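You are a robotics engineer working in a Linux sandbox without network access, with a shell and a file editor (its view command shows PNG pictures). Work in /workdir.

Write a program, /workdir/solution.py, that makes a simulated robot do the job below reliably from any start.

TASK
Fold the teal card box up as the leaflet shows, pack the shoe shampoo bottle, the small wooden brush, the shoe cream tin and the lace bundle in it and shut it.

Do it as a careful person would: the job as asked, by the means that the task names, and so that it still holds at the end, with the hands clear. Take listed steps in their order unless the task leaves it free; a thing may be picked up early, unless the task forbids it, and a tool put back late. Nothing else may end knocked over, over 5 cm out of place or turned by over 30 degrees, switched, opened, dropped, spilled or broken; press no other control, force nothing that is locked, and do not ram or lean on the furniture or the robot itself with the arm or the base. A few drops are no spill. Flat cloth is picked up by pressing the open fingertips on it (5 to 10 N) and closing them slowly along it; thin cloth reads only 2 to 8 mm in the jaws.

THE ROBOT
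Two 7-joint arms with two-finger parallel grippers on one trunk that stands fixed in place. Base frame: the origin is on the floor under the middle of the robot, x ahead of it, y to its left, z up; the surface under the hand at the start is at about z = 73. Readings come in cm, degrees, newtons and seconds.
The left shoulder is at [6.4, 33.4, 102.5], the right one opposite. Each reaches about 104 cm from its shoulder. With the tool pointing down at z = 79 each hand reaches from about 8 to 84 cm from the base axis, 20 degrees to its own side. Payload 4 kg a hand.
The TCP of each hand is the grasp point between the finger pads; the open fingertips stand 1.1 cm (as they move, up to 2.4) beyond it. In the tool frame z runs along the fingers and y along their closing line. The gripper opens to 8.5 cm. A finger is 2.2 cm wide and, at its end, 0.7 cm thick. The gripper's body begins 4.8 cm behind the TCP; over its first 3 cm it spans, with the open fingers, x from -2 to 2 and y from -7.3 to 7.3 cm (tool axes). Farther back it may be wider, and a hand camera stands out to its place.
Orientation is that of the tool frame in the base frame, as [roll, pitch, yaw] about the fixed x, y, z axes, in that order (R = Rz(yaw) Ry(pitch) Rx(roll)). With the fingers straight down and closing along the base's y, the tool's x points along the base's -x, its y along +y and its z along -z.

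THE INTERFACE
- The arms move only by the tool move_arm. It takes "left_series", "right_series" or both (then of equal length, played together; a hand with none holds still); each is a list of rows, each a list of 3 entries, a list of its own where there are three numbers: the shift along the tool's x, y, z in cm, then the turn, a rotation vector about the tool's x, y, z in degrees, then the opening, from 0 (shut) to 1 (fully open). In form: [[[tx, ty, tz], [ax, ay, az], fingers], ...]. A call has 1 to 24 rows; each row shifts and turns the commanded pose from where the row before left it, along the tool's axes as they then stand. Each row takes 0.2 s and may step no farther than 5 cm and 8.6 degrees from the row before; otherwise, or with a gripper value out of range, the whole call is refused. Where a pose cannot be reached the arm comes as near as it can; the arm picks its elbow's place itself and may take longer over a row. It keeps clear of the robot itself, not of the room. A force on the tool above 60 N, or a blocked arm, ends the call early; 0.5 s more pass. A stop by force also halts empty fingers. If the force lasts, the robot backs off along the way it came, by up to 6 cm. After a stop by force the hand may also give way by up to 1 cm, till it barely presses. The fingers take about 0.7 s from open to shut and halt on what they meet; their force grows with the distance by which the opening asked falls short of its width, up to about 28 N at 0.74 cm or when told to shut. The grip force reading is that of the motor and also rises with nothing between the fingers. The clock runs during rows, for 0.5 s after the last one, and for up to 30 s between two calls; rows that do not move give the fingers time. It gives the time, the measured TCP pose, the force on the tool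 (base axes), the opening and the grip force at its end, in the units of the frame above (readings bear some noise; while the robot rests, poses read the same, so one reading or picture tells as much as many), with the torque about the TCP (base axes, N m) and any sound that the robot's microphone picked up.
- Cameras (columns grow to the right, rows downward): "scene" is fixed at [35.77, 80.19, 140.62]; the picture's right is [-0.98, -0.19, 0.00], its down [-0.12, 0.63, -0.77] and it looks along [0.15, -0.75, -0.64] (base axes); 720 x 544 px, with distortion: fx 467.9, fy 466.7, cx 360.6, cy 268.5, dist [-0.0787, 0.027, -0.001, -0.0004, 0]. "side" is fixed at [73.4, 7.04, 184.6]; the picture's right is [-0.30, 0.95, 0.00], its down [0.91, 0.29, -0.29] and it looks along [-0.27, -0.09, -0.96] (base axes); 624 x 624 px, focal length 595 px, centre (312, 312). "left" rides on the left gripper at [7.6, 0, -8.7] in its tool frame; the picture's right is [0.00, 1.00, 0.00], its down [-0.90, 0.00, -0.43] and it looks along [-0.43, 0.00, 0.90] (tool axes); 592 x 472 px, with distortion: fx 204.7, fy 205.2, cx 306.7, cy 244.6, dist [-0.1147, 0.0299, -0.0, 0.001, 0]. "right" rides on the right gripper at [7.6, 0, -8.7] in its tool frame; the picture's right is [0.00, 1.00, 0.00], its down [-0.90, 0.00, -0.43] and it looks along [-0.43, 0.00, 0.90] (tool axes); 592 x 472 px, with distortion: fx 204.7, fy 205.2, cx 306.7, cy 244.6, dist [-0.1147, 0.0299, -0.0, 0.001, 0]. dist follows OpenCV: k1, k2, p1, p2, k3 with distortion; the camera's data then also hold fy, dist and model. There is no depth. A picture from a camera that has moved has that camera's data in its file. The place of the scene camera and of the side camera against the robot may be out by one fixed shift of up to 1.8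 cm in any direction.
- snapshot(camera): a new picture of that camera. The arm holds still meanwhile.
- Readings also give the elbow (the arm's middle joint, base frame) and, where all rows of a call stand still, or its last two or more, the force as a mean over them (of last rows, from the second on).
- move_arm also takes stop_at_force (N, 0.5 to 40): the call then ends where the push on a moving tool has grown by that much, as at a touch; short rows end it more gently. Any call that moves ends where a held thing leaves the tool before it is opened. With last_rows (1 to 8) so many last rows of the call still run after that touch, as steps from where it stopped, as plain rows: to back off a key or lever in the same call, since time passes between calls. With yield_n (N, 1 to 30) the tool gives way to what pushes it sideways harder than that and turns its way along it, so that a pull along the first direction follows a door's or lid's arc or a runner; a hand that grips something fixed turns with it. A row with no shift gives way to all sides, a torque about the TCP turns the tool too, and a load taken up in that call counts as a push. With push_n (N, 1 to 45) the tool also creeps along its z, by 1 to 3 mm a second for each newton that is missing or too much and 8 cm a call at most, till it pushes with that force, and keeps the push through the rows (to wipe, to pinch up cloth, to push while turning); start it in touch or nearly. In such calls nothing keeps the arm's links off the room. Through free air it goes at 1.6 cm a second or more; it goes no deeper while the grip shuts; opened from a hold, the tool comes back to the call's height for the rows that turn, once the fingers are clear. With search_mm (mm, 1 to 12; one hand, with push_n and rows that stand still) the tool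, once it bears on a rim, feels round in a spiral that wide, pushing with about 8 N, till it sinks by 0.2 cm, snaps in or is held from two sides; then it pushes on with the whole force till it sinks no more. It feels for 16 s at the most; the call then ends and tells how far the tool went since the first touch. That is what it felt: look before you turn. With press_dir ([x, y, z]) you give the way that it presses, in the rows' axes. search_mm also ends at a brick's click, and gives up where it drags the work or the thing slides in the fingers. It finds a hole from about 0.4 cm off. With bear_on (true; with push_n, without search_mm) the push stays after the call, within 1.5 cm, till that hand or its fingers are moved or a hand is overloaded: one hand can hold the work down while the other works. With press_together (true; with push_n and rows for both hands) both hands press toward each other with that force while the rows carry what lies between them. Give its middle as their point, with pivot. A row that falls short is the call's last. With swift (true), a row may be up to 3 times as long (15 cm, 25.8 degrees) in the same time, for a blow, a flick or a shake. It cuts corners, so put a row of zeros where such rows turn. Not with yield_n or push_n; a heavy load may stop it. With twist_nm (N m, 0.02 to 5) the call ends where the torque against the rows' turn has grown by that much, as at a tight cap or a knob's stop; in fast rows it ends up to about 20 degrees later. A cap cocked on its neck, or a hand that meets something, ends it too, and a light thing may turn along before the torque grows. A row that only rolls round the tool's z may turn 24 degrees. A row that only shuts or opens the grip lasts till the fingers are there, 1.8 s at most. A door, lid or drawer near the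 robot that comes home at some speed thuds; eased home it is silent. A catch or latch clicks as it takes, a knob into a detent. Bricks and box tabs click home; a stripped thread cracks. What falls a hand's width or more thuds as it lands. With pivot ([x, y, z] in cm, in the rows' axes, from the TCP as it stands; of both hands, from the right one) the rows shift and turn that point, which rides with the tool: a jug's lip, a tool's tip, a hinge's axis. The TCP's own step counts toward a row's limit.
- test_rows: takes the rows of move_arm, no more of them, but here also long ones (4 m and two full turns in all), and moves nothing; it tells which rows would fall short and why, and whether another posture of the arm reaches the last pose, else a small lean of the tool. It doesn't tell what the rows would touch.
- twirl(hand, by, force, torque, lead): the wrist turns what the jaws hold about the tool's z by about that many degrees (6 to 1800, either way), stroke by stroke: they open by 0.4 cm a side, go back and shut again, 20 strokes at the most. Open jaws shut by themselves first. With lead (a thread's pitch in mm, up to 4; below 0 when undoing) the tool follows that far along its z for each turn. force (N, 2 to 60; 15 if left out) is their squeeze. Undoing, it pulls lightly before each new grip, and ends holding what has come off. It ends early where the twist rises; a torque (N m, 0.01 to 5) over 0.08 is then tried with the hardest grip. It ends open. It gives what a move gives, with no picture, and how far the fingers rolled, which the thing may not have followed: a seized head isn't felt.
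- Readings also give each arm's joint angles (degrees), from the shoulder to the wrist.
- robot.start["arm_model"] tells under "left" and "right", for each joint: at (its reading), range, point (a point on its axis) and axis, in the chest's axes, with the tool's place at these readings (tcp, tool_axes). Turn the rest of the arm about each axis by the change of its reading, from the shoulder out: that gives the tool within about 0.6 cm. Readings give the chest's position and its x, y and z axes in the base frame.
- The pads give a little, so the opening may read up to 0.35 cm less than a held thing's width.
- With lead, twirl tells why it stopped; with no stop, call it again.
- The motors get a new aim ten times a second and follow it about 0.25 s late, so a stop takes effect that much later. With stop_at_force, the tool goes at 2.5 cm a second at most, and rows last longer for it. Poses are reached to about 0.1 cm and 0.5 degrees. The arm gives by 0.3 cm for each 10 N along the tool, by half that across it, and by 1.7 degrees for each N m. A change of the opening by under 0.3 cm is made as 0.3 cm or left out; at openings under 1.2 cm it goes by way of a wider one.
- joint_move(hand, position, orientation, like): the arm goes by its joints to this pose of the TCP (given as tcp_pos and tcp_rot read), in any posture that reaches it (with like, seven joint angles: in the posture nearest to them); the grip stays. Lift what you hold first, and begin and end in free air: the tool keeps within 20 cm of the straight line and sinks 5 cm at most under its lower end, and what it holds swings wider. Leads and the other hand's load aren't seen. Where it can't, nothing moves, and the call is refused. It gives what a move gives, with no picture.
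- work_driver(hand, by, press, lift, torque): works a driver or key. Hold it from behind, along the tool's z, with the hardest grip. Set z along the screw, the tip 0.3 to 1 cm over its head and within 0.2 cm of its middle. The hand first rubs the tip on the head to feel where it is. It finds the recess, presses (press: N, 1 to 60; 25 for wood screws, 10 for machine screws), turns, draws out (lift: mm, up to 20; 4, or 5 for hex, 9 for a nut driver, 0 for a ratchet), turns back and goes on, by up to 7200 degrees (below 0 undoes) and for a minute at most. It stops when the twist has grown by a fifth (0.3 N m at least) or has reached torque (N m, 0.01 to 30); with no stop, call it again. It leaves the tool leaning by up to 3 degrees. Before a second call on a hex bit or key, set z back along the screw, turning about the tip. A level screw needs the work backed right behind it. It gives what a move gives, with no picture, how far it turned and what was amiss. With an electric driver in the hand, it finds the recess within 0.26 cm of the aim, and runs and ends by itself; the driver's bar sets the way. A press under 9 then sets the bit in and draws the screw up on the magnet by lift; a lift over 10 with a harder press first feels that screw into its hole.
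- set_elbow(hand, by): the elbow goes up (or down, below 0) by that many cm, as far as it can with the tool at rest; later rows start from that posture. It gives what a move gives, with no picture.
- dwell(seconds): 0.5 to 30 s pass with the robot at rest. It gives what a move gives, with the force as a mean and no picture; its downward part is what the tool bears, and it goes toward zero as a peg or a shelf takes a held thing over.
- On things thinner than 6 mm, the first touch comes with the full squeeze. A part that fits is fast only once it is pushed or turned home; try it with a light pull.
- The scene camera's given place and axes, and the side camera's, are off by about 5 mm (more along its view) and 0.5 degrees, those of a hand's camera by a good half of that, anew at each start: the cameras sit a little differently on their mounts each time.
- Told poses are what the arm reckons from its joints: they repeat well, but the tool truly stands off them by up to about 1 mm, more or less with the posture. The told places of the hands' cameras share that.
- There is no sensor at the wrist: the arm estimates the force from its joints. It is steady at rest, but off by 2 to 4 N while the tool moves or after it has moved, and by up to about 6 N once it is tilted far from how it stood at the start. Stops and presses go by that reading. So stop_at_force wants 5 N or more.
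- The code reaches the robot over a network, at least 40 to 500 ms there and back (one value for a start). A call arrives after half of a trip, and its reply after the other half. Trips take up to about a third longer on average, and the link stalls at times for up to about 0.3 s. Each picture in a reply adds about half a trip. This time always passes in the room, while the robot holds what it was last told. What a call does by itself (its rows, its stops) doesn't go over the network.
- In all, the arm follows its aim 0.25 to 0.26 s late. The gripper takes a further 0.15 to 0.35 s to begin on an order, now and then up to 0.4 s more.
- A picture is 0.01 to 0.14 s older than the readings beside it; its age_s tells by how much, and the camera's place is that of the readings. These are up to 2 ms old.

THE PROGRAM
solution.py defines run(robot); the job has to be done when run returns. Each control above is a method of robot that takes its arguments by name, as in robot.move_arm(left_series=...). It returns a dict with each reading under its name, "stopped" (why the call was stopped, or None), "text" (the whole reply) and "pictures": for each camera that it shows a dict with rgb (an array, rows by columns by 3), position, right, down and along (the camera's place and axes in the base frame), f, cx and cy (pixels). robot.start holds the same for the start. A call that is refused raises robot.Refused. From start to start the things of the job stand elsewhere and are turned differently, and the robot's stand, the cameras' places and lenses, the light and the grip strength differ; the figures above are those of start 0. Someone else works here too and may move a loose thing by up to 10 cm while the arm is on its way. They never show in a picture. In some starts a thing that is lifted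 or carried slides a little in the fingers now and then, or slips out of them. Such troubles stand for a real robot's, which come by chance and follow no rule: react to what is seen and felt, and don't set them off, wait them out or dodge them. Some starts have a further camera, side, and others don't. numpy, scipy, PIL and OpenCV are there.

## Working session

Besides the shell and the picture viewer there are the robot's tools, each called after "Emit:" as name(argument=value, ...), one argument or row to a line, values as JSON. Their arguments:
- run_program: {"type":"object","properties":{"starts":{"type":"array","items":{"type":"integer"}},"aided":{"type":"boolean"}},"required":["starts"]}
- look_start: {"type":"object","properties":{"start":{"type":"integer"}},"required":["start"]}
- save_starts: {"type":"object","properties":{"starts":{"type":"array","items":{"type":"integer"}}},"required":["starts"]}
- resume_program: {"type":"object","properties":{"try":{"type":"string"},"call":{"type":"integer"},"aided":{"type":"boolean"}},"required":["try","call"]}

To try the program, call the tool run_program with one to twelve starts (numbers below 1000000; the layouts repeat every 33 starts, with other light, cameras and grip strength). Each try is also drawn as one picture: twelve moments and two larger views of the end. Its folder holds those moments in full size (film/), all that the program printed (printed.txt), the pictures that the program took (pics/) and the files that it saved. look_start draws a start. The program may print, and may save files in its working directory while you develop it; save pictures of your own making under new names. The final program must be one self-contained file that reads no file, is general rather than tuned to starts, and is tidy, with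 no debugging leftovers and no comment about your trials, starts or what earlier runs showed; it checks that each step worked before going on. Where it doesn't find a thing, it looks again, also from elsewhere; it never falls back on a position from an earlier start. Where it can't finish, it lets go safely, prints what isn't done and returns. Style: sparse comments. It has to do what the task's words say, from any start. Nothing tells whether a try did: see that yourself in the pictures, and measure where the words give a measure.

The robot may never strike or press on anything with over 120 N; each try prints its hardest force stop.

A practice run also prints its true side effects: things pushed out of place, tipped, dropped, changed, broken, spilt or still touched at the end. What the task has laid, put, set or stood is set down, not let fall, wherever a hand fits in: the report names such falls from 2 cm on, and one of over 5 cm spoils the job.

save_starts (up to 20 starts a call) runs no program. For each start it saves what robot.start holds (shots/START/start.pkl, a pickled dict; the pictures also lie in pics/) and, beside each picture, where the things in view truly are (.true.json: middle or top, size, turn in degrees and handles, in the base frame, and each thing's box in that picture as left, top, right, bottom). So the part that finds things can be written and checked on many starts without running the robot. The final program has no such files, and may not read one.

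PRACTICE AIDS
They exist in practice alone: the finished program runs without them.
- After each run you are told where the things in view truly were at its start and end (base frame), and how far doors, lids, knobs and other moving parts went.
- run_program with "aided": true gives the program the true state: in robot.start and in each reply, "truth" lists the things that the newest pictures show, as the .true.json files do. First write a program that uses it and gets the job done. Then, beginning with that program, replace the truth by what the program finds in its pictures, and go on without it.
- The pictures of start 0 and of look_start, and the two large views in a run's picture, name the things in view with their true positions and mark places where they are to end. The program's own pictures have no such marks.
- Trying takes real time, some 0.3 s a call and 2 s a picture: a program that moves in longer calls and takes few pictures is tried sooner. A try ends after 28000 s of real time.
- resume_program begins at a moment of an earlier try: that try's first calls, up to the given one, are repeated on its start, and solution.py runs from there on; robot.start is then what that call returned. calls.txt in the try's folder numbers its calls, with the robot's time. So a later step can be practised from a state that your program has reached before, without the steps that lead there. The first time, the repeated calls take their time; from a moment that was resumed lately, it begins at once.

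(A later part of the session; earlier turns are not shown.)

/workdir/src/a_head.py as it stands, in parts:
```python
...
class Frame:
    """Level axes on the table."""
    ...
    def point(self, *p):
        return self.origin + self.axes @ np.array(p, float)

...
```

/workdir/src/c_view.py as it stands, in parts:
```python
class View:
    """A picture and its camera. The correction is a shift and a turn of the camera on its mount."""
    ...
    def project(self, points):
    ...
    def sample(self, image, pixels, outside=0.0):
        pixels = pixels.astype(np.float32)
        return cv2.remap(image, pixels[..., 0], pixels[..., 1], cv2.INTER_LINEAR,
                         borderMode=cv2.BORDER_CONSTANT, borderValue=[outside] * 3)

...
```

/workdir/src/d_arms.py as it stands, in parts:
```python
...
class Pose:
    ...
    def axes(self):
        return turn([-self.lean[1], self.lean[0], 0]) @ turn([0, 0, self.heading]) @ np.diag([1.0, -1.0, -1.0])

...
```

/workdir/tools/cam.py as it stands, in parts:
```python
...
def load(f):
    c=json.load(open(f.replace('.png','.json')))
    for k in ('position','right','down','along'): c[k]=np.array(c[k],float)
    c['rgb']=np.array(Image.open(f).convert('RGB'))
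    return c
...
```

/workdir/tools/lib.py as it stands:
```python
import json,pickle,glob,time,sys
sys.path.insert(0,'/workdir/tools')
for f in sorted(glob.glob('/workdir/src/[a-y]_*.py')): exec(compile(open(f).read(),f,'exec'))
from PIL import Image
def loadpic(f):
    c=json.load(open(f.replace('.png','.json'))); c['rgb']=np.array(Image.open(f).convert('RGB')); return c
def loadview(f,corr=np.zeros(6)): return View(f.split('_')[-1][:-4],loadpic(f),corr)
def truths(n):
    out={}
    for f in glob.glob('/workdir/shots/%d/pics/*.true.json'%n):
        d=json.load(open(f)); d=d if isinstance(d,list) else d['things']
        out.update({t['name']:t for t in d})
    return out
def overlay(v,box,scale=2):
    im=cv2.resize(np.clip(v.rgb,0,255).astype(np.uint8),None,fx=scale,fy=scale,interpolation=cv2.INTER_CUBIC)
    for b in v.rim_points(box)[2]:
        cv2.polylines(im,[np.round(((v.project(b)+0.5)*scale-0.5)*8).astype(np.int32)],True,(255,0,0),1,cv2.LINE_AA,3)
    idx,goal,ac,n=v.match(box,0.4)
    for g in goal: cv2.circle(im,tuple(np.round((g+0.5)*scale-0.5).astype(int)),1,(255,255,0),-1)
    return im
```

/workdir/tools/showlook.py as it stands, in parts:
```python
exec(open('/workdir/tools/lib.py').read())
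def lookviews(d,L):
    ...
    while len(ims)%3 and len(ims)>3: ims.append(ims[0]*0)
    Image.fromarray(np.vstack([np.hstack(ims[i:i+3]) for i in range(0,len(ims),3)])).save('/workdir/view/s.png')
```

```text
truly, at the start (base frame, cm): teal card box middle [49.9, 19.0, 73.1], turned -166.0 degrees; shoe shampoo bottle middle [40.1, -25.4, 74.4], turned 70.0 degrees; teal card box inside top [49.9, 18.9, 73.3], turned -166.0 degrees; small wooden brush middle [46.2, -27.8, 74.5], turned 65.0 degrees; shoe cream tin middle [52.7, -30.5, 74.4], turned 68.0 degrees; lace bundle middle [59.1, -33.1, 74.3], turned 72.0 degrees; teal card box right back ear middle [40.0, 4.5, 73.1], turned to 0.0 degrees (shut 90.0, open 0.0); teal card box right lid wing middle [43.9, -7.1, 73.1], turned to 0.0 degrees (shut 90.0, open 0.0); teal card box right side middle [37.2, 16.0, 73.1], turned to 0.0 degrees (shut 90.0, open 0.0); teal card box back wall middle [52.7, 7.3, 73.1], turned to -0.0 degrees (shut 90.0, open 0.0); cream goods tray middle [49.4, -29.1, 73.6], turned 68.0 degrees; teal card box lid middle [55.4, -3.9, 73.1], turned to 0.0 degrees (shut 90.0, open 0.0); teal card box right front ear middle [34.5, 27.4, 73.1], turned to -0.0 degrees (shut 90.0, open 0.0); teal card box lid flap middle [58.1, -14.7, 73.1], turned to 0.0 degrees (shut 90.0, open 0.0); teal card box left back ear middle [65.3, 10.7, 73.1], turned to 0.0 degrees (shut 90.0, open 0.0); teal card box front wall middle [47.1, 30.8, 73.1], turned to -0.0 degrees (shut 90.0, open 0.0)
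truly, at the end (base frame, cm): teal card box middle [49.9, 19.0, 73.1], turned -166.0 degrees; shoe shampoo bottle middle [40.1, -25.4, 74.4], turned 70.0 degrees; teal card box inside top [49.9, 18.9, 73.3], turned -166.0 degrees; small wooden brush middle [46.2, -27.8, 74.5], turned 65.0 degrees; shoe cream tin middle [52.7, -30.5, 74.4], turned 68.0 degrees; lace bundle middle [59.1, -33.1, 74.3], turned 72.0 degrees; cream goods tray middle [49.4, -29.1, 73.6], turned 68.0 degrees; teal card box back wall middle [52.7, 7.3, 73.1], turned to -0.0 degrees (shut 90.0, open 0.0); teal card box left side middle [62.6, 22.1, 73.1], turned to 0.0 degrees (shut 90.0, open 0.0); teal card box left back ear middle [65.3, 10.7, 73.1], turned to 0.0 degrees (shut 90.0, open 0.0); teal card box right side middle [37.2, 16.0, 73.1], turned to 0.0 degrees (shut 90.0, open 0.0); teal card box right back ear middle [40.0, 4.5, 73.1], turned to 0.0 degrees (shut 90.0, open 0.0); teal card box lid flap middle [58.1, -14.7, 73.1], turned to 0.0 degrees (shut 90.0, open 0.0); teal card box front wall middle [47.1, 30.8, 73.1], turned to -0.0 degrees (shut 90.0, open 0.0); teal card box lid middle [55.4, -3.9, 73.1], turned to 0.0 degrees (shut 90.0, open 0.0); teal card box wall top middle [46.3, 33.9, 73.1], turned to -0.0 degrees (shut 90.0, open 0.0)
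truly, parts that move: teal card box right back ear turns from 90 (shut) to 0 (open) degrees: 0 at the start, 0 to 0 on the way, 0 at the end; teal card box right lid wing turns from 90 (shut) to 0 (open) degrees: 0 at the start, 0 to 0 on the way, 0 at the end; teal card box right side turns from 90 (shut) to 0 (open) degrees: 0 at the start, 0 to 0 on the way, 0 at the end; teal card box back wall turns from 90 (shut) to 0 (open) degrees: -0 at the start, -0 to -0 on the way, -0 at the end; teal card box lid turns from 90 (shut) to 0 (open) degrees: 0 at the start, 0 to 0 on the way, 0 at the end; teal card box right front ear turns from 90 (shut) to 0 (open) degrees: -0 at the start, -0 to -0 on the way, -0 at the end; teal card box lid flap turns from 90 (shut) to 0 (open) degrees: 0 at the start, 0 to 0 on the way, 0 at the end; teal card box left back ear turns from 90 (shut) to 0 (open) degrees: 0 at the start, 0 to 0 on the way, 0 at the end

start 8: the program ran to its end; ended at 26 s after 14 calls; force stops 0; side effects: none; picture: runs/041_start8/film.png
truly, at the start (base frame, cm): teal card box middle [63.8, 22.0, 73.1], turned 12.0 degrees; shoe shampoo bottle middle [80.7, -25.9, 74.4], turned -94.0 degrees; teal card box inside top [63.7, 22.1, 73.3], turned 12.0 degrees; small wooden brush middle [74.2, -25.3, 74.5], turned -99.0 degrees; shoe cream tin middle [67.2, -24.6, 74.4], turned -96.0 degrees; lace bundle middle [60.3, -23.9, 74.3], turned -92.0 degrees; teal card box left side middle [51.0, 19.2, 73.1], turned to 0.0 degrees (shut 90.0, open 0.0); teal card box left back ear middle [48.5, 30.7, 73.1], turned to 0.0 degrees (shut 90.0, open 0.0); teal card box left front ear middle [53.5, 7.7, 73.1], turned to -0.0 degrees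 (shut 90.0, open 0.0); teal card box back wall middle [61.2, 33.8, 73.1], turned to -0.0 degrees (shut 90.0, open 0.0); teal card box front wall middle [66.3, 10.2, 73.1], turned to -0.0 degrees (shut 90.0, open 0.0); teal card box left lid wing middle [47.0, 42.9, 73.1], turned to 0.0 degrees (shut 90.0, open 0.0); teal card box wall top middle [67.0, 7.0, 73.1], turned to -0.0 degrees (shut 90.0, open 0.0); cream goods tray middle [70.8, -25.0, 73.6], turned -96.0 degrees; teal card box lid middle [58.8, 45.1, 73.1], turned to 0.0 degrees (shut 90.0, open 0.0); teal card box inner wall middle [67.7, 3.9, 73.1], turned to 0.0 degrees (shut 90.0, open 0.0)
truly, at the end (base frame, cm): teal card box middle [63.8, 22.0, 73.1], turned 12.0 degrees; shoe shampoo bottle middle [80.7, -25.9, 74.4], turned -94.0 degrees; teal card box inside top [63.7, 22.1, 73.3], turned 12.0 degrees; small wooden brush middle [74.2, -25.3, 74.5], turned -99.0 degrees; shoe cream tin middle [67.2, -24.6, 74.4], turned -96.0 degrees; lace bundle middle [60.3, -23.9, 74.3], turned -92.0 degrees; cream goods tray middle [70.8, -25.0, 73.6], turned -96.0 degrees; teal card box back wall middle [61.2, 33.8, 73.1], turned to -0.0 degrees (shut 90.0, open 0.0); teal card box right back ear middle [74.0, 36.2, 73.1], turned to 0.0 degrees (shut 90.0, open 0.0); teal card box lid middle [58.8, 45.1, 73.1], turned to 0.0 degrees (shut 90.0, open 0.0); teal card box left back ear middle [48.5, 30.7, 73.1], turned to 0.0 degrees (shut 90.0, open 0.0); teal card box right side middle [76.5, 24.8, 73.1], turned to 0.0 degrees (shut 90.0, open 0.0); teal card box left side middle [51.0, 19.2, 73.1], turned to 0.0 degrees (shut 90.0, open 0.0); teal card box right lid wing middle [70.4, 48.0, 73.1], turned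 to 0.0 degrees (shut 90.0, open 0.0); teal card box left lid wing middle [47.0, 42.9, 73.1], turned to 0.0 degrees (shut 90.0, open 0.0); teal card box front wall middle [66.3, 10.2, 73.1], turned to -0.0 degrees (shut 90.0, open 0.0)
truly, parts that move: teal card box left side turns from 90 (shut) to 0 (open) degrees: 0 at the start, 0 to 0 on the way, 0 at the end; teal card box left back ear turns from 90 (shut) to 0 (open) degrees: 0 at the start, 0 to 0 on the way, 0 at the end; teal card box left front ear turns from 90 (shut) to 0 (open) degrees: -0 at the start, -0 to -0 on the way, -0 at the end; teal card box back wall turns from 90 (shut) to 0 (open) degrees: -0 at the start, -0 to -0 on the way, -0 at the end; teal card box front wall turns from 90 (shut) to 0 (open) degrees: -0 at the start, -0 to -0 on the way, -0 at the end; teal card box left lid wing turns from 90 (shut) to 0 (open) degrees: 0 at the start, 0 to 0 on the way, 0 at the end; teal card box wall top turns from 90 (shut) to 0 (open) degrees: -0 at the start, -0 to -0 on the way, -0 at the end; teal card box lid turns from 90 (shut) to 0 (open) degrees: 0 at the start, 0 to 0 on the way, 0 at the end

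start 11: the program ran to its end; ended at 27 s after 14 calls; force stops 0; side effects: none; picture: runs/041_start11/film.png
truly, at the start (base frame, cm): teal card box middle [58.1, 26.3, 73.1], turned 160.0 degrees; shoe shampoo bottle middle [62.7, -22.8, 74.4], turned -35.0 degrees; teal card box inside top [58.1, 26.1, 73.3], turned 160.0 degrees; small wooden brush middle [58.8, -28.2, 74.5], turned -40.0 degrees; shoe cream tin middle [54.6, -33.8, 74.4], turned -37.0 degrees; lace bundle middle [50.5, -39.3, 74.3], turned -33.0 degrees; cream goods tray middle [56.8, -30.9, 73.6], turned -37.0 degrees; teal card box back wall middle [53.9, 15.0, 73.1], turned to -0.0 degrees (shut 90.0, open 0.0); teal card box lid middle [49.9, 4.1, 73.1], turned to 0.0 degrees (shut 90.0, open 0.0); teal card box right back ear middle [41.8, 19.8, 73.1], turned to 0.0 degrees (shut 90.0, open 0.0); teal card box left back ear middle [66.3, 10.7, 73.1], turned to 0.0 degrees (shut 90.0, open 0.0); teal card box right lid wing middle [38.6, 8.0, 73.1], turned to 0.0 degrees (shut 90.0, open 0.0); teal card box left lid wing middle [61.0, -0.4, 73.1], turned to 0.0 degrees (shut 90.0, open 0.0); teal card box right side middle [45.9, 30.8, 73.1], turned to 0.0 degrees (shut 90.0, open 0.0); teal card box left side middle [70.4, 21.8, 73.1], turned to 0.0 degrees (shut 90.0, open 0.0); teal card box lid flap middle [46.1, -6.3, 73.1], turned to 0.0 degrees (shut 90.0, open 0.0)
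truly, at the end (base frame, cm): teal card box middle [58.1, 26.3, 73.1], turned 160.0 degrees; shoe shampoo bottle middle [62.7, -22.8, 74.4], turned -35.0 degrees; teal card box inside top [58.1, 26.1, 73.3], turned 160.0 degrees; small wooden brush middle [58.8, -28.2, 74.5], turned -40.0 degrees; shoe cream tin middle [54.6, -33.8, 74.4], turned -37.0 degrees; lace bundle middle [50.5, -39.3, 74.3], turned -33.0 degrees; cream goods tray middle [56.8, -30.9, 73.6], turned -37.0 degrees; teal card box back wall middle [53.9, 15.0, 73.1], turned to -0.0 degrees (shut 90.0, open 0.0); teal card box right back ear middle [41.8, 19.8, 73.1], turned to 0.0 degrees (shut 90.0, open 0.0); teal card box right side middle [45.9, 30.8, 73.1], turned to 0.0 degrees (shut 90.0, open 0.0); teal card box left back ear middle [66.3, 10.7, 73.1], turned to 0.0 degrees (shut 90.0, open 0.0); teal card box left side middle [70.4, 21.8, 73.1], turned to 0.0 degrees (shut 90.0, open 0.0); teal card box lid middle [49.9, 4.1, 73.1], turned to 0.0 degrees (shut 90.0, open 0.0); teal card box front wall middle [62.3, 37.6, 73.1], turned to -0.0 degrees (shut 90.0, open 0.0); teal card box lid flap middle [46.1, -6.3, 73.1], turned to 0.0 degrees (shut 90.0, open 0.0); teal card box right lid wing middle [38.6, 8.0, 73.1], turned to 0.0 degrees (shut 90.0, open 0.0)
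truly, parts that move: teal card box back wall turns from 90 (shut) to 0 (open) degrees: -0 at the start, -0 to -0 on the way, -0 at the end; teal card box lid turns from 90 (shut) to 0 (open) degrees: 0 at the start, 0 to 0 on the way, 0 at the end; teal card box right back ear turns from 90 (shut) to 0 (open) degrees: 0 at the start, 0 to 0 on the way, 0 at the end; teal card box left back ear turns from 90 (shut) to 0 (open) degrees: 0 at the start, 0 to 0 on the way, 0 at the end; teal card box right lid wing turns from 90 (shut) to 0 (open) degrees: 0 at the start, 0 to 0 on the way, 0 at the end; teal card box left lid wing turns from 90 (shut) to 0 (open) degrees: 0 at the start, 0 to 0 on the way, 0 at the end; teal card box right side turns from 90 (shut) to 0 (open) degrees: 0 at the start, 0 to 0 on the way, 0 at the end; teal card box left side turns from 90 (shut) to 0 (open) degrees: 0 at the start, 0 to 0 on the way, 0 at the end

start 13: the program ran to its end; ended at 25 s after 14 calls; force stops 0; side effects: none; picture: runs/041_start13/film.png
truly, at the start (base frame, cm): teal card box middle [50.3, 30.7, 73.1], turned -162.0 degrees; shoe shampoo bottle middle [62.6, -21.7, 74.4], turned -98.0 degrees; teal card box inside top [50.4, 30.5, 73.3], turned -162.0 degrees; small wooden brush middle [56.1, -20.6, 74.5], turned -103.0 degrees; shoe cream tin middle [49.2, -19.3, 74.4], turned -100.0 degrees; lace bundle middle [42.4, -18.1, 74.3], turned -96.0 degrees; cream goods tray middle [52.7, -20.0, 73.6], turned -100.0 degrees; teal card box back wall middle [54.1, 19.2, 73.1], turned to -0.0 degrees (shut 90.0, open 0.0); teal card box right back ear middle [41.6, 15.4, 73.1], turned to 0.0 degrees (shut 90.0, open 0.0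); teal card box right side middle [37.9, 26.6, 73.1], turned to 0.0 degrees (shut 90.0, open 0.0); teal card box left back ear middle [66.4, 23.6, 73.1], turned to 0.0 degrees (shut 90.0, open 0.0); teal card box lid middle [57.7, 8.2, 73.1], turned to 0.0 degrees (shut 90.0, open 0.0); teal card box left side middle [62.7, 34.8, 73.1], turned to 0.0 degrees (shut 90.0, open 0.0); teal card box front wall middle [46.5, 42.1, 73.1], turned to -0.0 degrees (shut 90.0, open 0.0); teal card box right lid wing middle [46.4, 4.1, 73.1], turned to 0.0 degrees (shut 90.0, open 0.0); teal card box right front ear middle [34.2, 37.8, 73.1], turned to -0.0 degrees (shut 90.0, open 0.0)
truly, at the end (base frame, cm): teal card box middle [50.3, 30.7, 73.1], turned -162.0 degrees; shoe shampoo bottle middle [62.6, -21.7, 74.4], turned -98.0 degrees; teal card box inside top [50.4, 30.5, 73.3], turned -162.0 degrees; small wooden brush middle [56.1, -20.6, 74.5], turned -103.0 degrees; shoe cream tin middle [49.2, -19.3, 74.4], turned -100.0 degrees; lace bundle middle [42.4, -18.1, 74.3], turned -96.0 degrees; cream goods tray middle [52.7, -20.0, 73.6], turned -100.0 degrees; teal card box back wall middle [54.1, 19.2, 73.1], turned to -0.0 degrees (shut 90.0, open 0.0); teal card box left back ear middle [66.4, 23.6, 73.1], turned to 0.0 degrees (shut 90.0, open 0.0); teal card box left side middle [62.7, 34.8, 73.1], turned to 0.0 degrees (shut 90.0, open 0.0); teal card box right back ear middle [41.6, 15.4, 73.1], turned to 0.0 degrees (shut 90.0, open 0.0); teal card box right side middle [37.9, 26.6, 73.1], turned to 0.0 degrees (shut 90.0, open 0.0); teal card box lid middle [57.7, 8.2, 73.1], turned to 0.0 degrees (shut 90.0, open 0.0); teal card box front wall middle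 [46.5, 42.1, 73.1], turned to -0.0 degrees (shut 90.0, open 0.0); teal card box lid flap middle [61.2, -2.3, 73.1], turned to 0.0 degrees (shut 90.0, open 0.0); teal card box left lid wing middle [69.2, 11.6, 73.1], turned to 0.0 degrees (shut 90.0, open 0.0)
truly, parts that move: teal card box back wall turns from 90 (shut) to 0 (open) degrees: -0 at the start, -0 to -0 on the way, -0 at the end; teal card box right back ear turns from 90 (shut) to 0 (open) degrees: 0 at the start, 0 to 0 on the way, 0 at the end; teal card box right side turns from 90 (shut) to 0 (open) degrees: 0 at the start, 0 to 0 on the way, 0 at the end; teal card box left back ear turns from 90 (shut) to 0 (open) degrees: 0 at the start, 0 to 0 on the way, 0 at the end; teal card box lid turns from 90 (shut) to 0 (open) degrees: 0 at the start, 0 to 0 on the way, 0 at the end; teal card box left side turns from 90 (shut) to 0 (open) degrees: 0 at the start, 0 to 0 on the way, 0 at the end; teal card box front wall turns from 90 (shut) to 0 (open) degrees: -0 at the start, -0 to -0 on the way, -0 at the end; teal card box right lid wing turns from 90 (shut) to 0 (open) degrees: 0 at the start, 0 to 0 on the way, 0 at the end

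start 17: the program ran to its end; ended at 39 s after 16 calls; force stops 0; side effects: none; picture: runs/041_start17/film.png
truly, at the start (base frame, cm): teal card box middle [56.0, 23.3, 73.1], turned 177.0 degrees; shoe shampoo bottle middle [71.7, -29.2, 74.4], turned -104.0 degrees; teal card box inside top [56.0, 23.2, 73.3], turned 177.0 degrees; small wooden brush middle [65.3, -27.5, 74.5], turned -109.0 degrees; shoe cream tin middle [58.6, -25.6, 74.4], turned -106.0 degrees; lace bundle middle [51.9, -23.7, 74.3], turned -102.0 degrees; teal card box back wall middle [55.3, 11.3, 73.1], turned to -0.0 degrees (shut 90.0, open 0.0); cream goods tray middle [62.0, -26.6, 73.6], turned -106.0 degrees; teal card box right back ear middle [42.3, 12.4, 73.1], turned to 0.0 degrees (shut 90.0, open 0.0); teal card box right side middle [42.9, 24.1, 73.1], turned to 0.0 degrees (shut 90.0, open 0.0); teal card box lid middle [54.6, -0.2, 73.1], turned to 0.0 degrees (shut 90.0, open 0.0); teal card box left back ear middle [68.3, 10.8, 73.1], turned to 0.0 degrees (shut 90.0, open 0.0); teal card box left side middle [69.0, 22.6, 73.1], turned to 0.0 degrees (shut 90.0, open 0.0); teal card box right lid wing middle [42.6, 0.1, 73.1], turned to 0.0 degrees (shut 90.0, open 0.0); teal card box front wall middle [56.7, 35.4, 73.1], turned to -0.0 degrees (shut 90.0, open 0.0); teal card box right front ear middle [43.7, 35.8, 73.1], turned to -0.0 degrees (shut 90.0, open 0.0)
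truly, at the end (base frame, cm): teal card box middle [56.0, 23.3, 73.1], turned 177.0 degrees; shoe shampoo bottle middle [71.7, -29.2, 74.4], turned -104.0 degrees; teal card box inside top [56.0, 23.2, 73.3], turned 177.0 degrees; small wooden brush middle [65.3, -27.5, 74.5], turned -109.0 degrees; shoe cream tin middle [58.6, -25.6, 74.4], turned -106.0 degrees; lace bundle middle [51.9, -23.7, 74.3], turned -102.0 degrees; cream goods tray middle [62.0, -26.6, 73.6], turned -106.0 degrees; teal card box back wall middle [55.3, 11.3, 73.1], turned to -0.0 degrees (shut 90.0, open 0.0); teal card box right back ear middle [42.3, 12.4, 73.1], turned to 0.0 degrees (shut 90.0, open 0.0); teal card box right side middle [42.9, 24.1, 73.1], turned to 0.0 degrees (shut 90.0, open 0.0); teal card box left back ear middle [68.3, 10.8, 73.1], turned to 0.0 degrees (shut 90.0, open 0.0); teal card box left side middle [69.0, 22.6, 73.1], turned to 0.0 degrees (shut 90.0, open 0.0); teal card box lid middle [54.6, -0.2, 73.1], turned to 0.0 degrees (shut 90.0, open 0.0); teal card box front wall middle [56.7, 35.4, 73.1], turned to -0.0 degrees (shut 90.0, open 0.0); teal card box wall top middle [56.9, 38.6, 73.1], turned to -0.0 degrees (shut 90.0, open 0.0); teal card box lid flap middle [53.9, -11.3, 73.1], turned to 0.0 degrees (shut 90.0, open 0.0)
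truly, parts that move: teal card box back wall turns from 90 (shut) to 0 (open) degrees: -0 at the start, -0 to -0 on the way, -0 at the end; teal card box right back ear turns from 90 (shut) to 0 (open) degrees: 0 at the start, 0 to 0 on the way, 0 at the end; teal card box right side turns from 90 (shut) to 0 (open) degrees: 0 at the start, 0 to 0 on the way, 0 at the end; teal card box lid turns from 90 (shut) to 0 (open) degrees: 0 at the start, 0 to 0 on the way, 0 at the end; teal card box left back ear turns from 90 (shut) to 0 (open) degrees: 0 at the start, 0 to 0 on the way, 0 at the end; teal card box left side turns from 90 (shut) to 0 (open) degrees: 0 at the start, 0 to 0 on the way, 0 at the end; teal card box right lid wing turns from 90 (shut) to 0 (open) degrees: 0 at the start, 0 to 0 on the way, 0 at the end; teal card box front wall turns from 90 (shut) to 0 (open) degrees: -0 at the start, -0 to -0 on the way, -0 at the end

start 20: the program ran to its end; ended at 25 s after 14 calls; force stops 0; side effects: none; picture: runs/041_start20/film.png
truly, at the start (base frame, cm): teal card box middle [61.3, 22.4, 73.1], turned 151.0 degrees; shoe shampoo bottle middle [84.5, -27.6, 74.4], turned -89.0 degrees; teal card box inside top [61.2, 22.3, 73.3], turned 151.0 degrees; small wooden brush middle [77.9, -27.6, 74.5], turned -94.0 degrees; shoe cream tin middle [70.9, -27.4, 74.4], turned -91.0 degrees; lace bundle middle [64.0, -27.3, 74.3], turned -87.0 degrees; teal card box back wall middle [55.4, 11.9, 73.1], turned to -0.0 degrees (shut 90.0, open 0.0); teal card box right back ear middle [44.2, 18.5, 73.1], turned to 0.0 degrees (shut 90.0, open 0.0); teal card box right side middle [49.9, 28.8, 73.1], turned to 0.0 degrees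 (shut 90.0, open 0.0); teal card box lid middle [49.8, 1.8, 73.1], turned to -0.0 degrees (shut 90.0, open 0.0); teal card box lid flap middle [44.4, -7.9, 73.1], turned to 0.0 degrees (shut 90.0, open 0.0); teal card box right lid wing middle [39.2, 7.3, 73.1], turned to 0.0 degrees (shut 90.0, open 0.0); teal card box left back ear middle [67.0, 5.8, 73.1], turned to 0.0 degrees (shut 90.0, open 0.0); teal card box left lid wing middle [60.1, -4.4, 73.1], turned to 0.0 degrees (shut 90.0, open 0.0); teal card box left side middle [72.7, 16.1, 73.1], turned to -0.0 degrees (shut 90.0, open 0.0); teal card box front wall middle [67.2, 33.0, 73.1], turned to -0.0 degrees (shut 90.0, open 0.0)
truly, at the end (base frame, cm): teal card box middle [61.3, 22.4, 73.1], turned 151.0 degrees; shoe shampoo bottle middle [84.5, -27.6, 74.4], turned -89.0 degrees; teal card box inside top [61.2, 22.3, 73.3], turned 151.0 degrees; small wooden brush middle [77.9, -27.6, 74.5], turned -94.0 degrees; shoe cream tin middle [70.9, -27.4, 74.4], turned -91.0 degrees; lace bundle middle [64.0, -27.3, 74.3], turned -87.0 degrees; cream goods tray middle [74.5, -27.5, 73.6], turned -91.0 degrees; teal card box back wall middle [55.4, 11.9, 73.1], turned to -0.0 degrees (shut 90.0, open 0.0); teal card box right back ear middle [44.2, 18.5, 73.1], turned to 0.0 degrees (shut 90.0, open 0.0); teal card box right side middle [49.9, 28.8, 73.1], turned to 0.0 degrees (shut 90.0, open 0.0); teal card box left back ear middle [67.0, 5.8, 73.1], turned to 0.0 degrees (shut 90.0, open 0.0); teal card box left side middle [72.7, 16.1, 73.1], turned to -0.0 degrees (shut 90.0, open 0.0); teal card box lid middle [49.8, 1.8, 73.1], turned to -0.0 degrees (shut 90.0, open 0.0); teal card box front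 wall middle [67.2, 33.0, 73.1], turned to -0.0 degrees (shut 90.0, open 0.0); teal card box right lid wing middle [39.2, 7.3, 73.1], turned to 0.0 degrees (shut 90.0, open 0.0); teal card box wall top middle [68.8, 35.8, 73.1], turned to 0.0 degrees (shut 90.0, open 0.0)
truly, parts that move: teal card box back wall turns from 90 (shut) to 0 (open) degrees: -0 at the start, -0 to -0 on the way, -0 at the end; teal card box right back ear turns from 90 (shut) to 0 (open) degrees: 0 at the start, 0 to 0 on the way, 0 at the end; teal card box right side turns from 90 (shut) to 0 (open) degrees: 0 at the start, 0 to 0 on the way, 0 at the end; teal card box lid turns from 90 (shut) to 0 (open) degrees: -0 at the start, -0 to -0 on the way, -0 at the end; teal card box lid flap turns from 90 (shut) to 0 (open) degrees: 0 at the start, 0 to 0 on the way, 0 at the end; teal card box right lid wing turns from 90 (shut) to 0 (open) degrees: 0 at the start, 0 to 0 on the way, 0 at the end; teal card box left back ear turns from 90 (shut) to 0 (open) degrees: 0 at the start, 0 to 0 on the way, 0 at the end; teal card box left lid wing turns from 90 (shut) to 0 (open) degrees: 0 at the start, 0 to 0 on the way, 0 at the end

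start 23: the program ran to its end; ended at 26 s after 14 calls; force stops 0; side effects: none; picture: runs/041_start23/film.png
truly, at the start (base frame, cm): teal card box middle [66.1, 24.6, 73.1], turned 18.0 degrees; shoe shampoo bottle middle [70.9, -15.2, 74.4], turned -2.0 degrees; teal card box inside top [66.0, 24.7, 73.3], turned 18.0 degrees; small wooden brush middle [70.6, -21.8, 74.5], turned -7.0 degrees; shoe cream tin middle [70.1, -28.8, 74.4], turned -4.0 degrees; lace bundle middle [69.6, -35.6, 74.3], turned 0.0 degrees; teal card box left side middle [53.7, 20.5, 73.1], turned to 0.0 degrees (shut 90.0, open 0.0); teal card box left front ear middle [57.4, 9.3, 73.1], turned to -0.0 degrees (shut 90.0, open 0.0); cream goods tray middle [70.3, -25.2, 73.6], turned -4.0 degrees; teal card box left back ear middle [50.0, 31.7, 73.1], turned to 0.0 degrees (shut 90.0, open 0.0); teal card box front wall middle [69.9, 13.1, 73.1], turned to -0.0 degrees (shut 90.0, open 0.0); teal card box wall top middle [70.9, 10.0, 73.1], turned to -0.0 degrees (shut 90.0, open 0.0); teal card box inner wall middle [71.9, 7.0, 73.1], turned to 0.0 degrees (shut 90.0, open 0.0); teal card box back wall middle [62.3, 36.0, 73.1], turned to -0.0 degrees (shut 90.0, open 0.0)
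truly, at the end (base frame, cm): teal card box middle [66.1, 24.6, 73.1], turned 18.0 degrees; shoe shampoo bottle middle [70.9, -15.2, 74.4], turned -2.0 degrees; teal card box inside top [66.0, 24.7, 73.3], turned 18.0 degrees; small wooden brush middle [70.6, -21.8, 74.5], turned -7.0 degrees; shoe cream tin middle [70.1, -28.8, 74.4], turned -4.0 degrees; lace bundle middle [69.6, -35.6, 74.3], turned 0.0 degrees; cream goods tray middle [70.3, -25.2, 73.6], turned -4.0 degrees; teal card box back wall middle [62.3, 36.0, 73.1], turned to -0.0 degrees (shut 90.0, open 0.0); teal card box right back ear middle [74.8, 39.8, 73.1], turned to 0.0 degrees (shut 90.0, open 0.0); teal card box lid middle [58.7, 47.0, 73.1], turned to 0.0 degrees (shut 90.0, open 0.0); teal card box left back ear middle [50.0, 31.7, 73.1], turned to 0.0 degrees (shut 90.0, open 0.0); teal card box right side middle [78.5, 28.7, 73.1], turned to 0.0 degrees (shut 90.0, open 0.0); teal card box left side middle [53.7, 20.5, 73.1], turned to 0.0 degrees (shut 90.0, open 0.0); teal card box right lid wing middle [70.0, 51.1, 73.1], turned to 0.0 degrees (shut 90.0, open 0.0); teal card box left lid wing middle [47.2, 43.6, 73.1], turned to 0.0 degrees (shut 90.0, open 0.0); teal card box front wall middle [69.9, 13.1, 73.1], turned to -0.0 degrees (shut 90.0, open 0.0)
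truly, parts that move: teal card box left side turns from 90 (shut) to 0 (open) degrees: 0 at the start, 0 to 0 on the way, 0 at the end; teal card box left front ear turns from 90 (shut) to 0 (open) degrees: -0 at the start, -0 to -0 on the way, -0 at the end; teal card box left back ear turns from 90 (shut) to 0 (open) degrees: 0 at the start, 0 to 0 on the way, 0 at the end; teal card box front wall turns from 90 (shut) to 0 (open) degrees: -0 at the start, -0 to -0 on the way, -0 at the end; teal card box wall top turns from 90 (shut) to 0 (open) degrees: -0 at the start, -0 to -0 on the way, -0 at the end; teal card box inner wall turns from 90 (shut) to 0 (open) degrees: 0 at the start, 0 to 0 on the way, 0 at the end; teal card box back wall turns from 90 (shut) to 0 (open) degrees: -0 at the start, -0 to -0 on the way, -0 at the end; teal card box lid turns from 90 (shut) to 0 (open) degrees: 0 at the start, 0 to 0 on the way, 0 at the end

start 27: the program ran to its end; ended at 40 s after 22 calls; force stops 0; side effects: none; picture: runs/041_start27/film.png
truly, at the start (base frame, cm): teal card box middle [62.0, 26.7, 73.1], turned 147.0 degrees; shoe shampoo bottle middle [82.4, -44.3, 74.4], turned -165.0 degrees; teal card box inside top [61.9, 26.6, 73.3], turned 147.0 degrees; small wooden brush middle [80.9, -37.9, 74.5], turned -170.0 degrees; shoe cream tin middle [79.3, -31.1, 74.4], turned -167.0 degrees; lace bundle middle [77.8, -24.4, 74.3], turned -163.0 degrees; teal card box back wall middle [55.5, 16.6, 73.1], turned to -0.0 degrees (shut 90.0, open 0.0); teal card box lid middle [49.3, 6.8, 73.1], turned to -0.0 degrees (shut 90.0, open 0.0); teal card box right back ear middle [44.7, 23.9, 73.1], turned to 0.0 degrees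 (shut 90.0, open 0.0); teal card box right lid wing middle [39.0, 13.0, 73.1], turned to 0.0 degrees (shut 90.0, open 0.0); teal card box left back ear middle [66.6, 9.8, 73.1], turned to 0.0 degrees (shut 90.0, open 0.0); teal card box left lid wing middle [59.1, 0.1, 73.1], turned to 0.0 degrees (shut 90.0, open 0.0); teal card box right side middle [51.0, 33.8, 73.1], turned to 0.0 degrees (shut 90.0, open 0.0); teal card box lid flap middle [43.3, -2.5, 73.1], turned to 0.0 degrees (shut 90.0, open 0.0); teal card box left side middle [73.0, 19.7, 73.1], turned to -0.0 degrees (shut 90.0, open 0.0); teal card box front wall middle [68.5, 36.9, 73.1], turned to -0.0 degrees (shut 90.0, open 0.0)
truly, at the end (base frame, cm): teal card box middle [62.0, 26.7, 73.1], turned 147.0 degrees; shoe shampoo bottle middle [82.4, -44.3, 74.4], turned -165.0 degrees; teal card box inside top [61.9, 26.6, 73.3], turned 147.0 degrees; small wooden brush middle [80.9, -37.9, 74.5], turned -170.0 degrees; shoe cream tin middle [79.3, -31.1, 74.4], turned -167.0 degrees; lace bundle middle [77.8, -24.4, 74.3], turned -163.0 degrees; cream goods tray middle [80.1, -34.6, 73.6], turned -167.0 degrees; teal card box back wall middle [55.5, 16.6, 73.1], turned to -0.0 degrees (shut 90.0, open 0.0); teal card box right back ear middle [44.7, 23.9, 73.1], turned to 0.0 degrees (shut 90.0, open 0.0); teal card box right side middle [51.0, 33.8, 73.1], turned to 0.0 degrees (shut 90.0, open 0.0); teal card box left back ear middle [66.6, 9.8, 73.1], turned to 0.0 degrees (shut 90.0, open 0.0); teal card box left side middle [73.0, 19.7, 73.1], turned to -0.0 degrees (shut 90.0, open 0.0); teal card box lid middle [49.3, 6.8, 73.1], turned to -0.0 degrees (shut 90.0, open 0.0); teal card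 box front wall middle [68.5, 36.9, 73.1], turned to -0.0 degrees (shut 90.0, open 0.0); teal card box right lid wing middle [39.0, 13.0, 73.1], turned to 0.0 degrees (shut 90.0, open 0.0); teal card box wall top middle [70.3, 39.6, 73.1], turned to 0.0 degrees (shut 90.0, open 0.0)
truly, parts that move: teal card box back wall turns from 90 (shut) to 0 (open) degrees: -0 at the start, -0 to -0 on the way, -0 at the end; teal card box lid turns from 90 (shut) to 0 (open) degrees: -0 at the start, -0 to -0 on the way, -0 at the end; teal card box right back ear turns from 90 (shut) to 0 (open) degrees: 0 at the start, 0 to 0 on the way, 0 at the end; teal card box right lid wing turns from 90 (shut) to 0 (open) degrees: 0 at the start, 0 to 0 on the way, 0 at the end; teal card box left back ear turns from 90 (shut) to 0 (open) degrees: 0 at the start, 0 to 0 on the way, 0 at the end; teal card box left lid wing turns from 90 (shut) to 0 (open) degrees: 0 at the start, 0 to 0 on the way, 0 at the end; teal card box right side turns from 90 (shut) to 0 (open) degrees: 0 at the start, 0 to 0 on the way, 0 at the end; teal card box lid flap turns from 90 (shut) to 0 (open) degrees: 0 at the start, 0 to 0 on the way, 0 at the end

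start 30: the program ran to its end; ended at 25 s after 14 calls; force stops 0; side effects: none; picture: runs/041_start30/film.png
truly, at the start (base frame, cm): teal card box middle [55.5, 19.8, 73.1], turned 165.0 degrees; shoe shampoo bottle middle [65.1, -40.1, 74.4], turned 164.0 degrees; teal card box inside top [55.5, 19.6, 73.3], turned 165.0 degrees; small wooden brush middle [67.0, -33.8, 74.5], turned 159.0 degrees; shoe cream tin middle [69.2, -27.1, 74.4], turned 162.0 degrees; lace bundle middle [71.3, -20.6, 74.3], turned 166.0 degrees; teal card box back wall middle [52.3, 8.1, 73.1], turned to -0.0 degrees (shut 90.0, open 0.0); teal card box right back ear middle [39.8, 11.9, 73.1], turned to 0.0 degrees (shut 90.0, open 0.0); teal card box right lid wing middle [37.6, -0.2, 73.1], turned to 0.0 degrees (shut 90.0, open 0.0); teal card box lid flap middle [46.4, -13.7, 73.1], turned to 0.0 degrees (shut 90.0, open 0.0); teal card box lid middle [49.3, -3.0, 73.1], turned to 0.0 degrees (shut 90.0, open 0.0); cream goods tray middle [68.1, -30.6, 73.6], turned 162.0 degrees; teal card box right side middle [42.9, 23.2, 73.1], turned to -0.0 degrees (shut 90.0, open 0.0); teal card box left back ear middle [65.0, 5.0, 73.1], turned to 0.0 degrees (shut 90.0, open 0.0); teal card box left lid wing middle [60.8, -6.5, 73.1], turned to 0.0 degrees (shut 90.0, open 0.0); teal card box left side middle [68.1, 16.3, 73.1], turned to 0.0 degrees (shut 90.0, open 0.0)
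truly, at the end (base frame, cm): teal card box middle [55.5, 19.8, 73.1], turned 165.0 degrees; shoe shampoo bottle middle [65.1, -40.1, 74.4], turned 164.0 degrees; teal card box inside top [55.5, 19.6, 73.3], turned 165.0 degrees; small wooden brush middle [67.0, -33.8, 74.5], turned 159.0 degrees; shoe cream tin middle [69.2, -27.1, 74.4], turned 162.0 degrees; lace bundle middle [71.3, -20.6, 74.3], turned 166.0 degrees; cream goods tray middle [68.1, -30.6, 73.6], turned 162.0 degrees; teal card box back wall middle [52.3, 8.1, 73.1], turned to -0.0 degrees (shut 90.0, open 0.0); teal card box right back ear middle [39.8, 11.9, 73.1], turned to 0.0 degrees (shut 90.0, open 0.0); teal card box right side middle [42.9, 23.2, 73.1], turned to -0.0 degrees (shut 90.0, open 0.0); teal card box left back ear middle [65.0, 5.0, 73.1], turned to 0.0 degrees (shut 90.0, open 0.0); teal card box left side middle [68.1, 16.3, 73.1], turned to 0.0 degrees (shut 90.0, open 0.0); teal card box lid middle [49.3, -3.0, 73.1], turned to 0.0 degrees (shut 90.0, open 0.0); teal card box front wall middle [58.7, 31.4, 73.1], turned to -0.0 degrees (shut 90.0, open 0.0); teal card box lid flap middle [46.4, -13.7, 73.1], turned to 0.0 degrees (shut 90.0, open 0.0); teal card box right lid wing middle [37.6, -0.2, 73.1], turned to 0.0 degrees (shut 90.0, open 0.0)
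truly, parts that move: teal card box back wall turns from 90 (shut) to 0 (open) degrees: -0 at the start, -0 to -0 on the way, -0 at the end; teal card box right back ear turns from 90 (shut) to 0 (open) degrees: 0 at the start, 0 to 0 on the way, 0 at the end; teal card box right lid wing turns from 90 (shut) to 0 (open) degrees: 0 at the start, 0 to 0 on the way, 0 at the end; teal card box lid flap turns from 90 (shut) to 0 (open) degrees: 0 at the start, 0 to 0 on the way, 0 at the end; teal card box lid turns from 90 (shut) to 0 (open) degrees: 0 at the start, 0 to 0 on the way, 0 at the end; teal card box right side turns from 90 (shut) to 0 (open) degrees: -0 at the start, -0 to -0 on the way, -0 at the end; teal card box left back ear turns from 90 (shut) to 0 (open) degrees: 0 at the start, 0 to 0 on the way, 0 at the end; teal card box left lid wing turns from 90 (shut) to 0 (open) degrees: 0 at the start, 0 to 0 on the way, 0 at the end
```

```bash
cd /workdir
grep -h "!" runs/041_start{17,27}/trace.txt | cut -c1-200; cut -c1-100 runs/041_start17/trace.txt | head -8
cat > tools/goods.py <<'E'
exec(open('/workdir/tools/lib.py').read())
NAMES=dict(zip(('shampoo','brush','tin','laces'),['shoe shampoo bottle','small wooden brush','shoe cream tin','lace bundle']))
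DATA={}
for f in sorted(glob.glob('/workdir/runs/041_*/goods.pkl')):
    n=int(f.split('start')[1].split('/')[0]); out,o,yaw=pickle.load(open(f,'rb'))
    DATA[n]=[View('right',p,c) for p,c,t in out],truths(n),Frame(*o[:2],yaw)
def patch(v,fr,z,hx,hy,step):
    x,y=np.meshgrid(np.arange(-hx,hx+1e-6,step),np.arange(hy,-hy-1e-6,-step))
    return v.sample(v.rgb,v.project(fr.origin+np.stack([x,y,x*0+z],-1)@fr.axes.T))
E
cat > /tmp/a.py <<'E'
exec(open('/workdir/tools/goods.py').read())
rows=[]
for n,(vs,T,tray) in DATA.items():
    r=[]
    for k,name in NAMES.items():
        t=T[name]; fr=Frame(*t['centre'][:2],t['yaw'])
        near=min(vs[1:],key=lambda v:np.linalg.norm(v.position[:2]-fr.origin[:2]))
        for v in (vs[0],near):
            im=patch(v,fr,t['foot_top_z'][1]-73-0.2,6,3.4,0.07).astype(np.uint8).copy()
            a,b=t['size'][:2]; cv2.rectangle(im,(int((6-a/2)/.07),int((3.4-b/2)/.07)),(int((6+a/2)/.07),int((3.4+b/2)/.07)),(255,0,255),1); r.append(im)
    rows.append(np.hstack(r))
Image.fromarray(np.vstack(rows)).save('/workdir/view/s.png')
E
python3 /tmp/a.py
```

```text
4 19 survey:601 l(0.9 -6.0 19.06|1 2 -1|w8.5) r(-0.4 49.5 23.95|1 -0 0|w8.5) [56.0 23.3 73.1 y177 t0
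8 28 survey:601 l(0.1 6.0 19.05|-0 0 -1|w8.5) r(4.4 36.3 15.91|0 1 2|w8.5)
11 32 run:1188 r(-8.2 55.6 19.96|2 -1 1|w8.5)
13 35 run:1188 r(-1.3 54.1 10.99|-1 -0 1|w8.5)
15 38 run:1188 r(-15.1 57.2 10.93|1 -1 0|w8.5)
```

View /workdir/view/s.png

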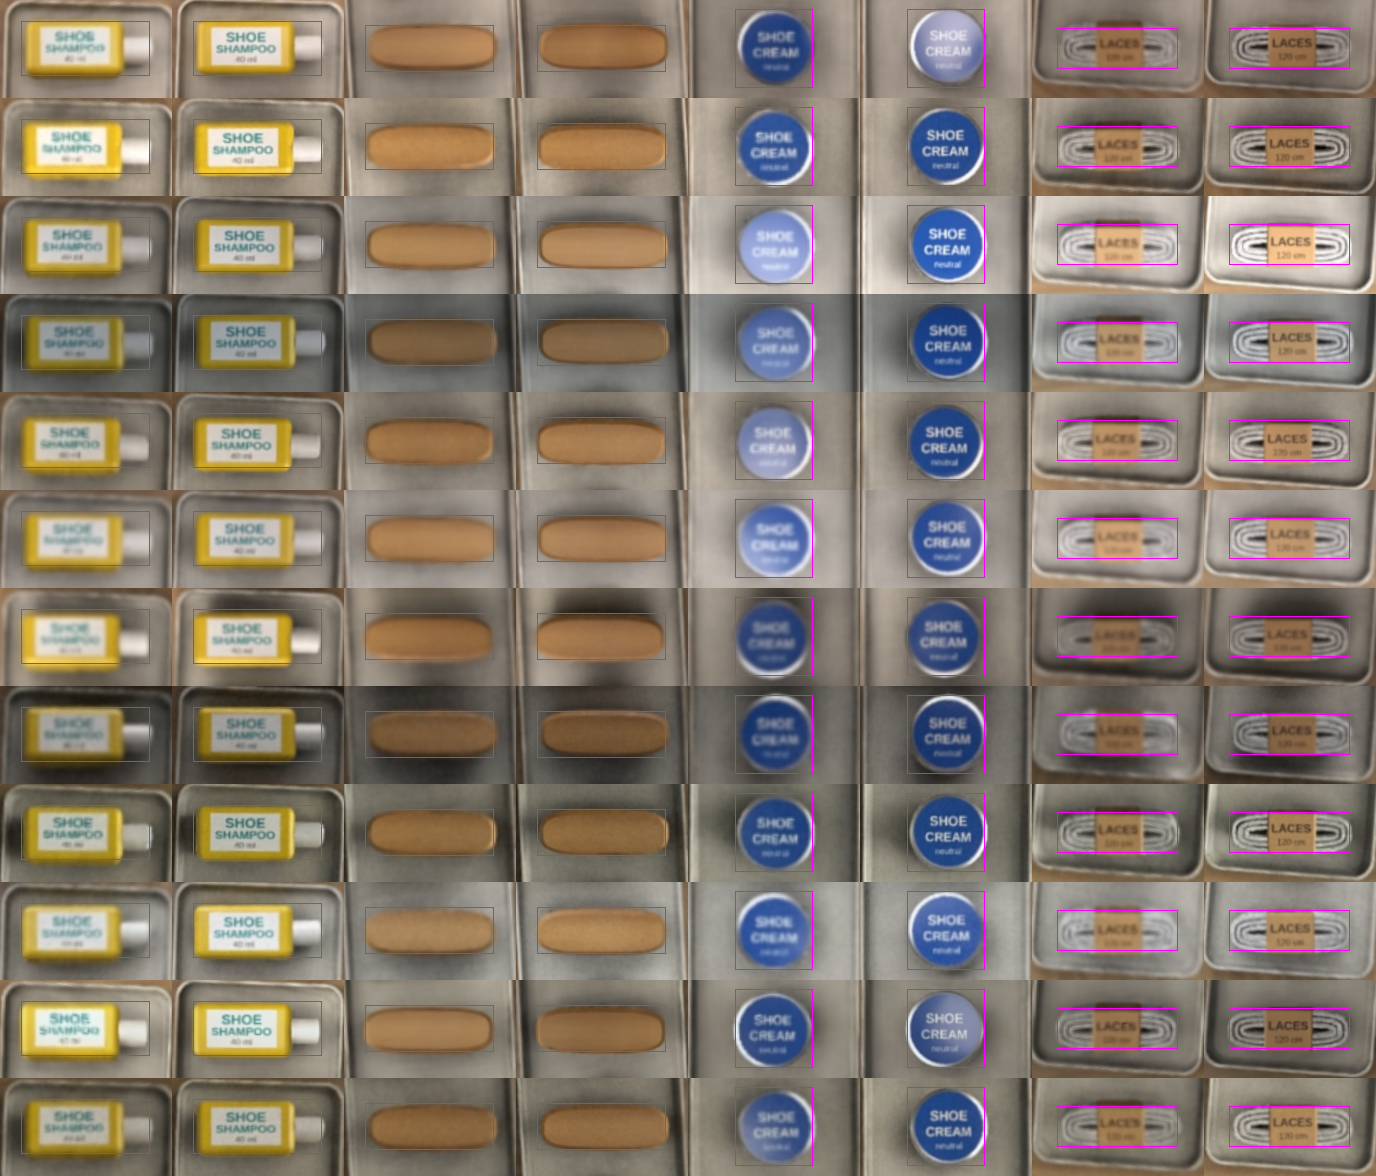

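```bash
cd /workdir; cat > /tmp/a.py <<'E'
exec(open('/workdir/tools/goods.py').read())
S={}
for n,(vs,T,tray) in DATA.items():
  for v in vs:
    def at(k,x,y,z=2.3):
        t=T[NAMES[k]]; fr=Frame(*t['centre'][:2],t['yaw']); p=v.project(fr.point(x,y,z)[None,None]+np.array([[[a,b,0] for a in (-.15,0,.15) for b in (-.15,0,.15)]]))
        return v.sample(v.rgb,p,np.nan).mean((0,1))
    d={'yellow':at('shampoo',-3.9,0),'brush':at('brush',0,0),'band':at('laces',0,1),'blue':at('tin',0,1.9),'tray':at('brush',0,2.6,.4),'table':at('brush',0,16,0),'lace':at('laces',3,.8)}
    for k,(r,g,b) in d.items():
        if r==r: S.setdefault(k,[]).append(((r-b)/(r+b+20),(g-b)/max(r-b,1),(b-g)/(b+g+20),(2*g-r-b)/(2*g+r+b+20),r+g+b))
print('warm hue blue green light')
for k,a in S.items(): print(k,' | '.join('%.2f %.2f %.2f'%tuple(np.percentile(c,[3,50,97])) for c in np.array(a).T))
a=[]
for n in range(33):
    v=loadview('/workdir/shots/%d/pics/000_left.png'%n); m=v.teal>0.15
    if m.sum()>500: r,g,b=np.median(v.rgb[m],0); a.append((b-g)/(b+g+20))
print('teal blue',np.round(np.percentile(a,[0,50,100]),2))
E
python3 /tmp/a.py
```

```text
warm hue blue green light
yellow 0.39 0.62 0.67 | 0.73 0.78 0.82 | -0.62 -0.56 -0.33 | 0.09 0.15 0.18 | 259.18 398.44 514.54
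brush 0.23 0.33 0.37 | 0.48 0.52 0.55 | -0.24 -0.20 -0.14 | -0.01 0.01 0.02 | 259.81 348.07 420.28
band 0.24 0.29 0.32 | 0.47 0.52 0.56 | -0.20 -0.17 -0.15 | -0.01 0.01 0.02 | 298.60 381.88 534.64
blue -0.56 -0.42 -0.16 | -78.40 -57.82 -35.53 | 0.12 0.25 0.30 | -0.10 -0.09 -0.05 | 195.00 269.80 526.20
tray 0.01 0.09 0.38 | 0.46 0.53 1.22 | -0.24 -0.06 -0.01 | -0.01 0.00 0.02 | 177.13 306.44 395.01
table 0.16 0.26 0.28 | 0.48 0.53 0.56 | -0.17 -0.15 -0.09 | -0.00 0.01 0.02 | 88.58 278.74 436.78
lace -0.01 0.03 0.05 | -2.77 0.45 0.82 | -0.03 -0.02 0.01 | -0.01 -0.00 0.01 | 344.64 434.58 601.04
teal blue [-0.04 -0.    0.02]
```

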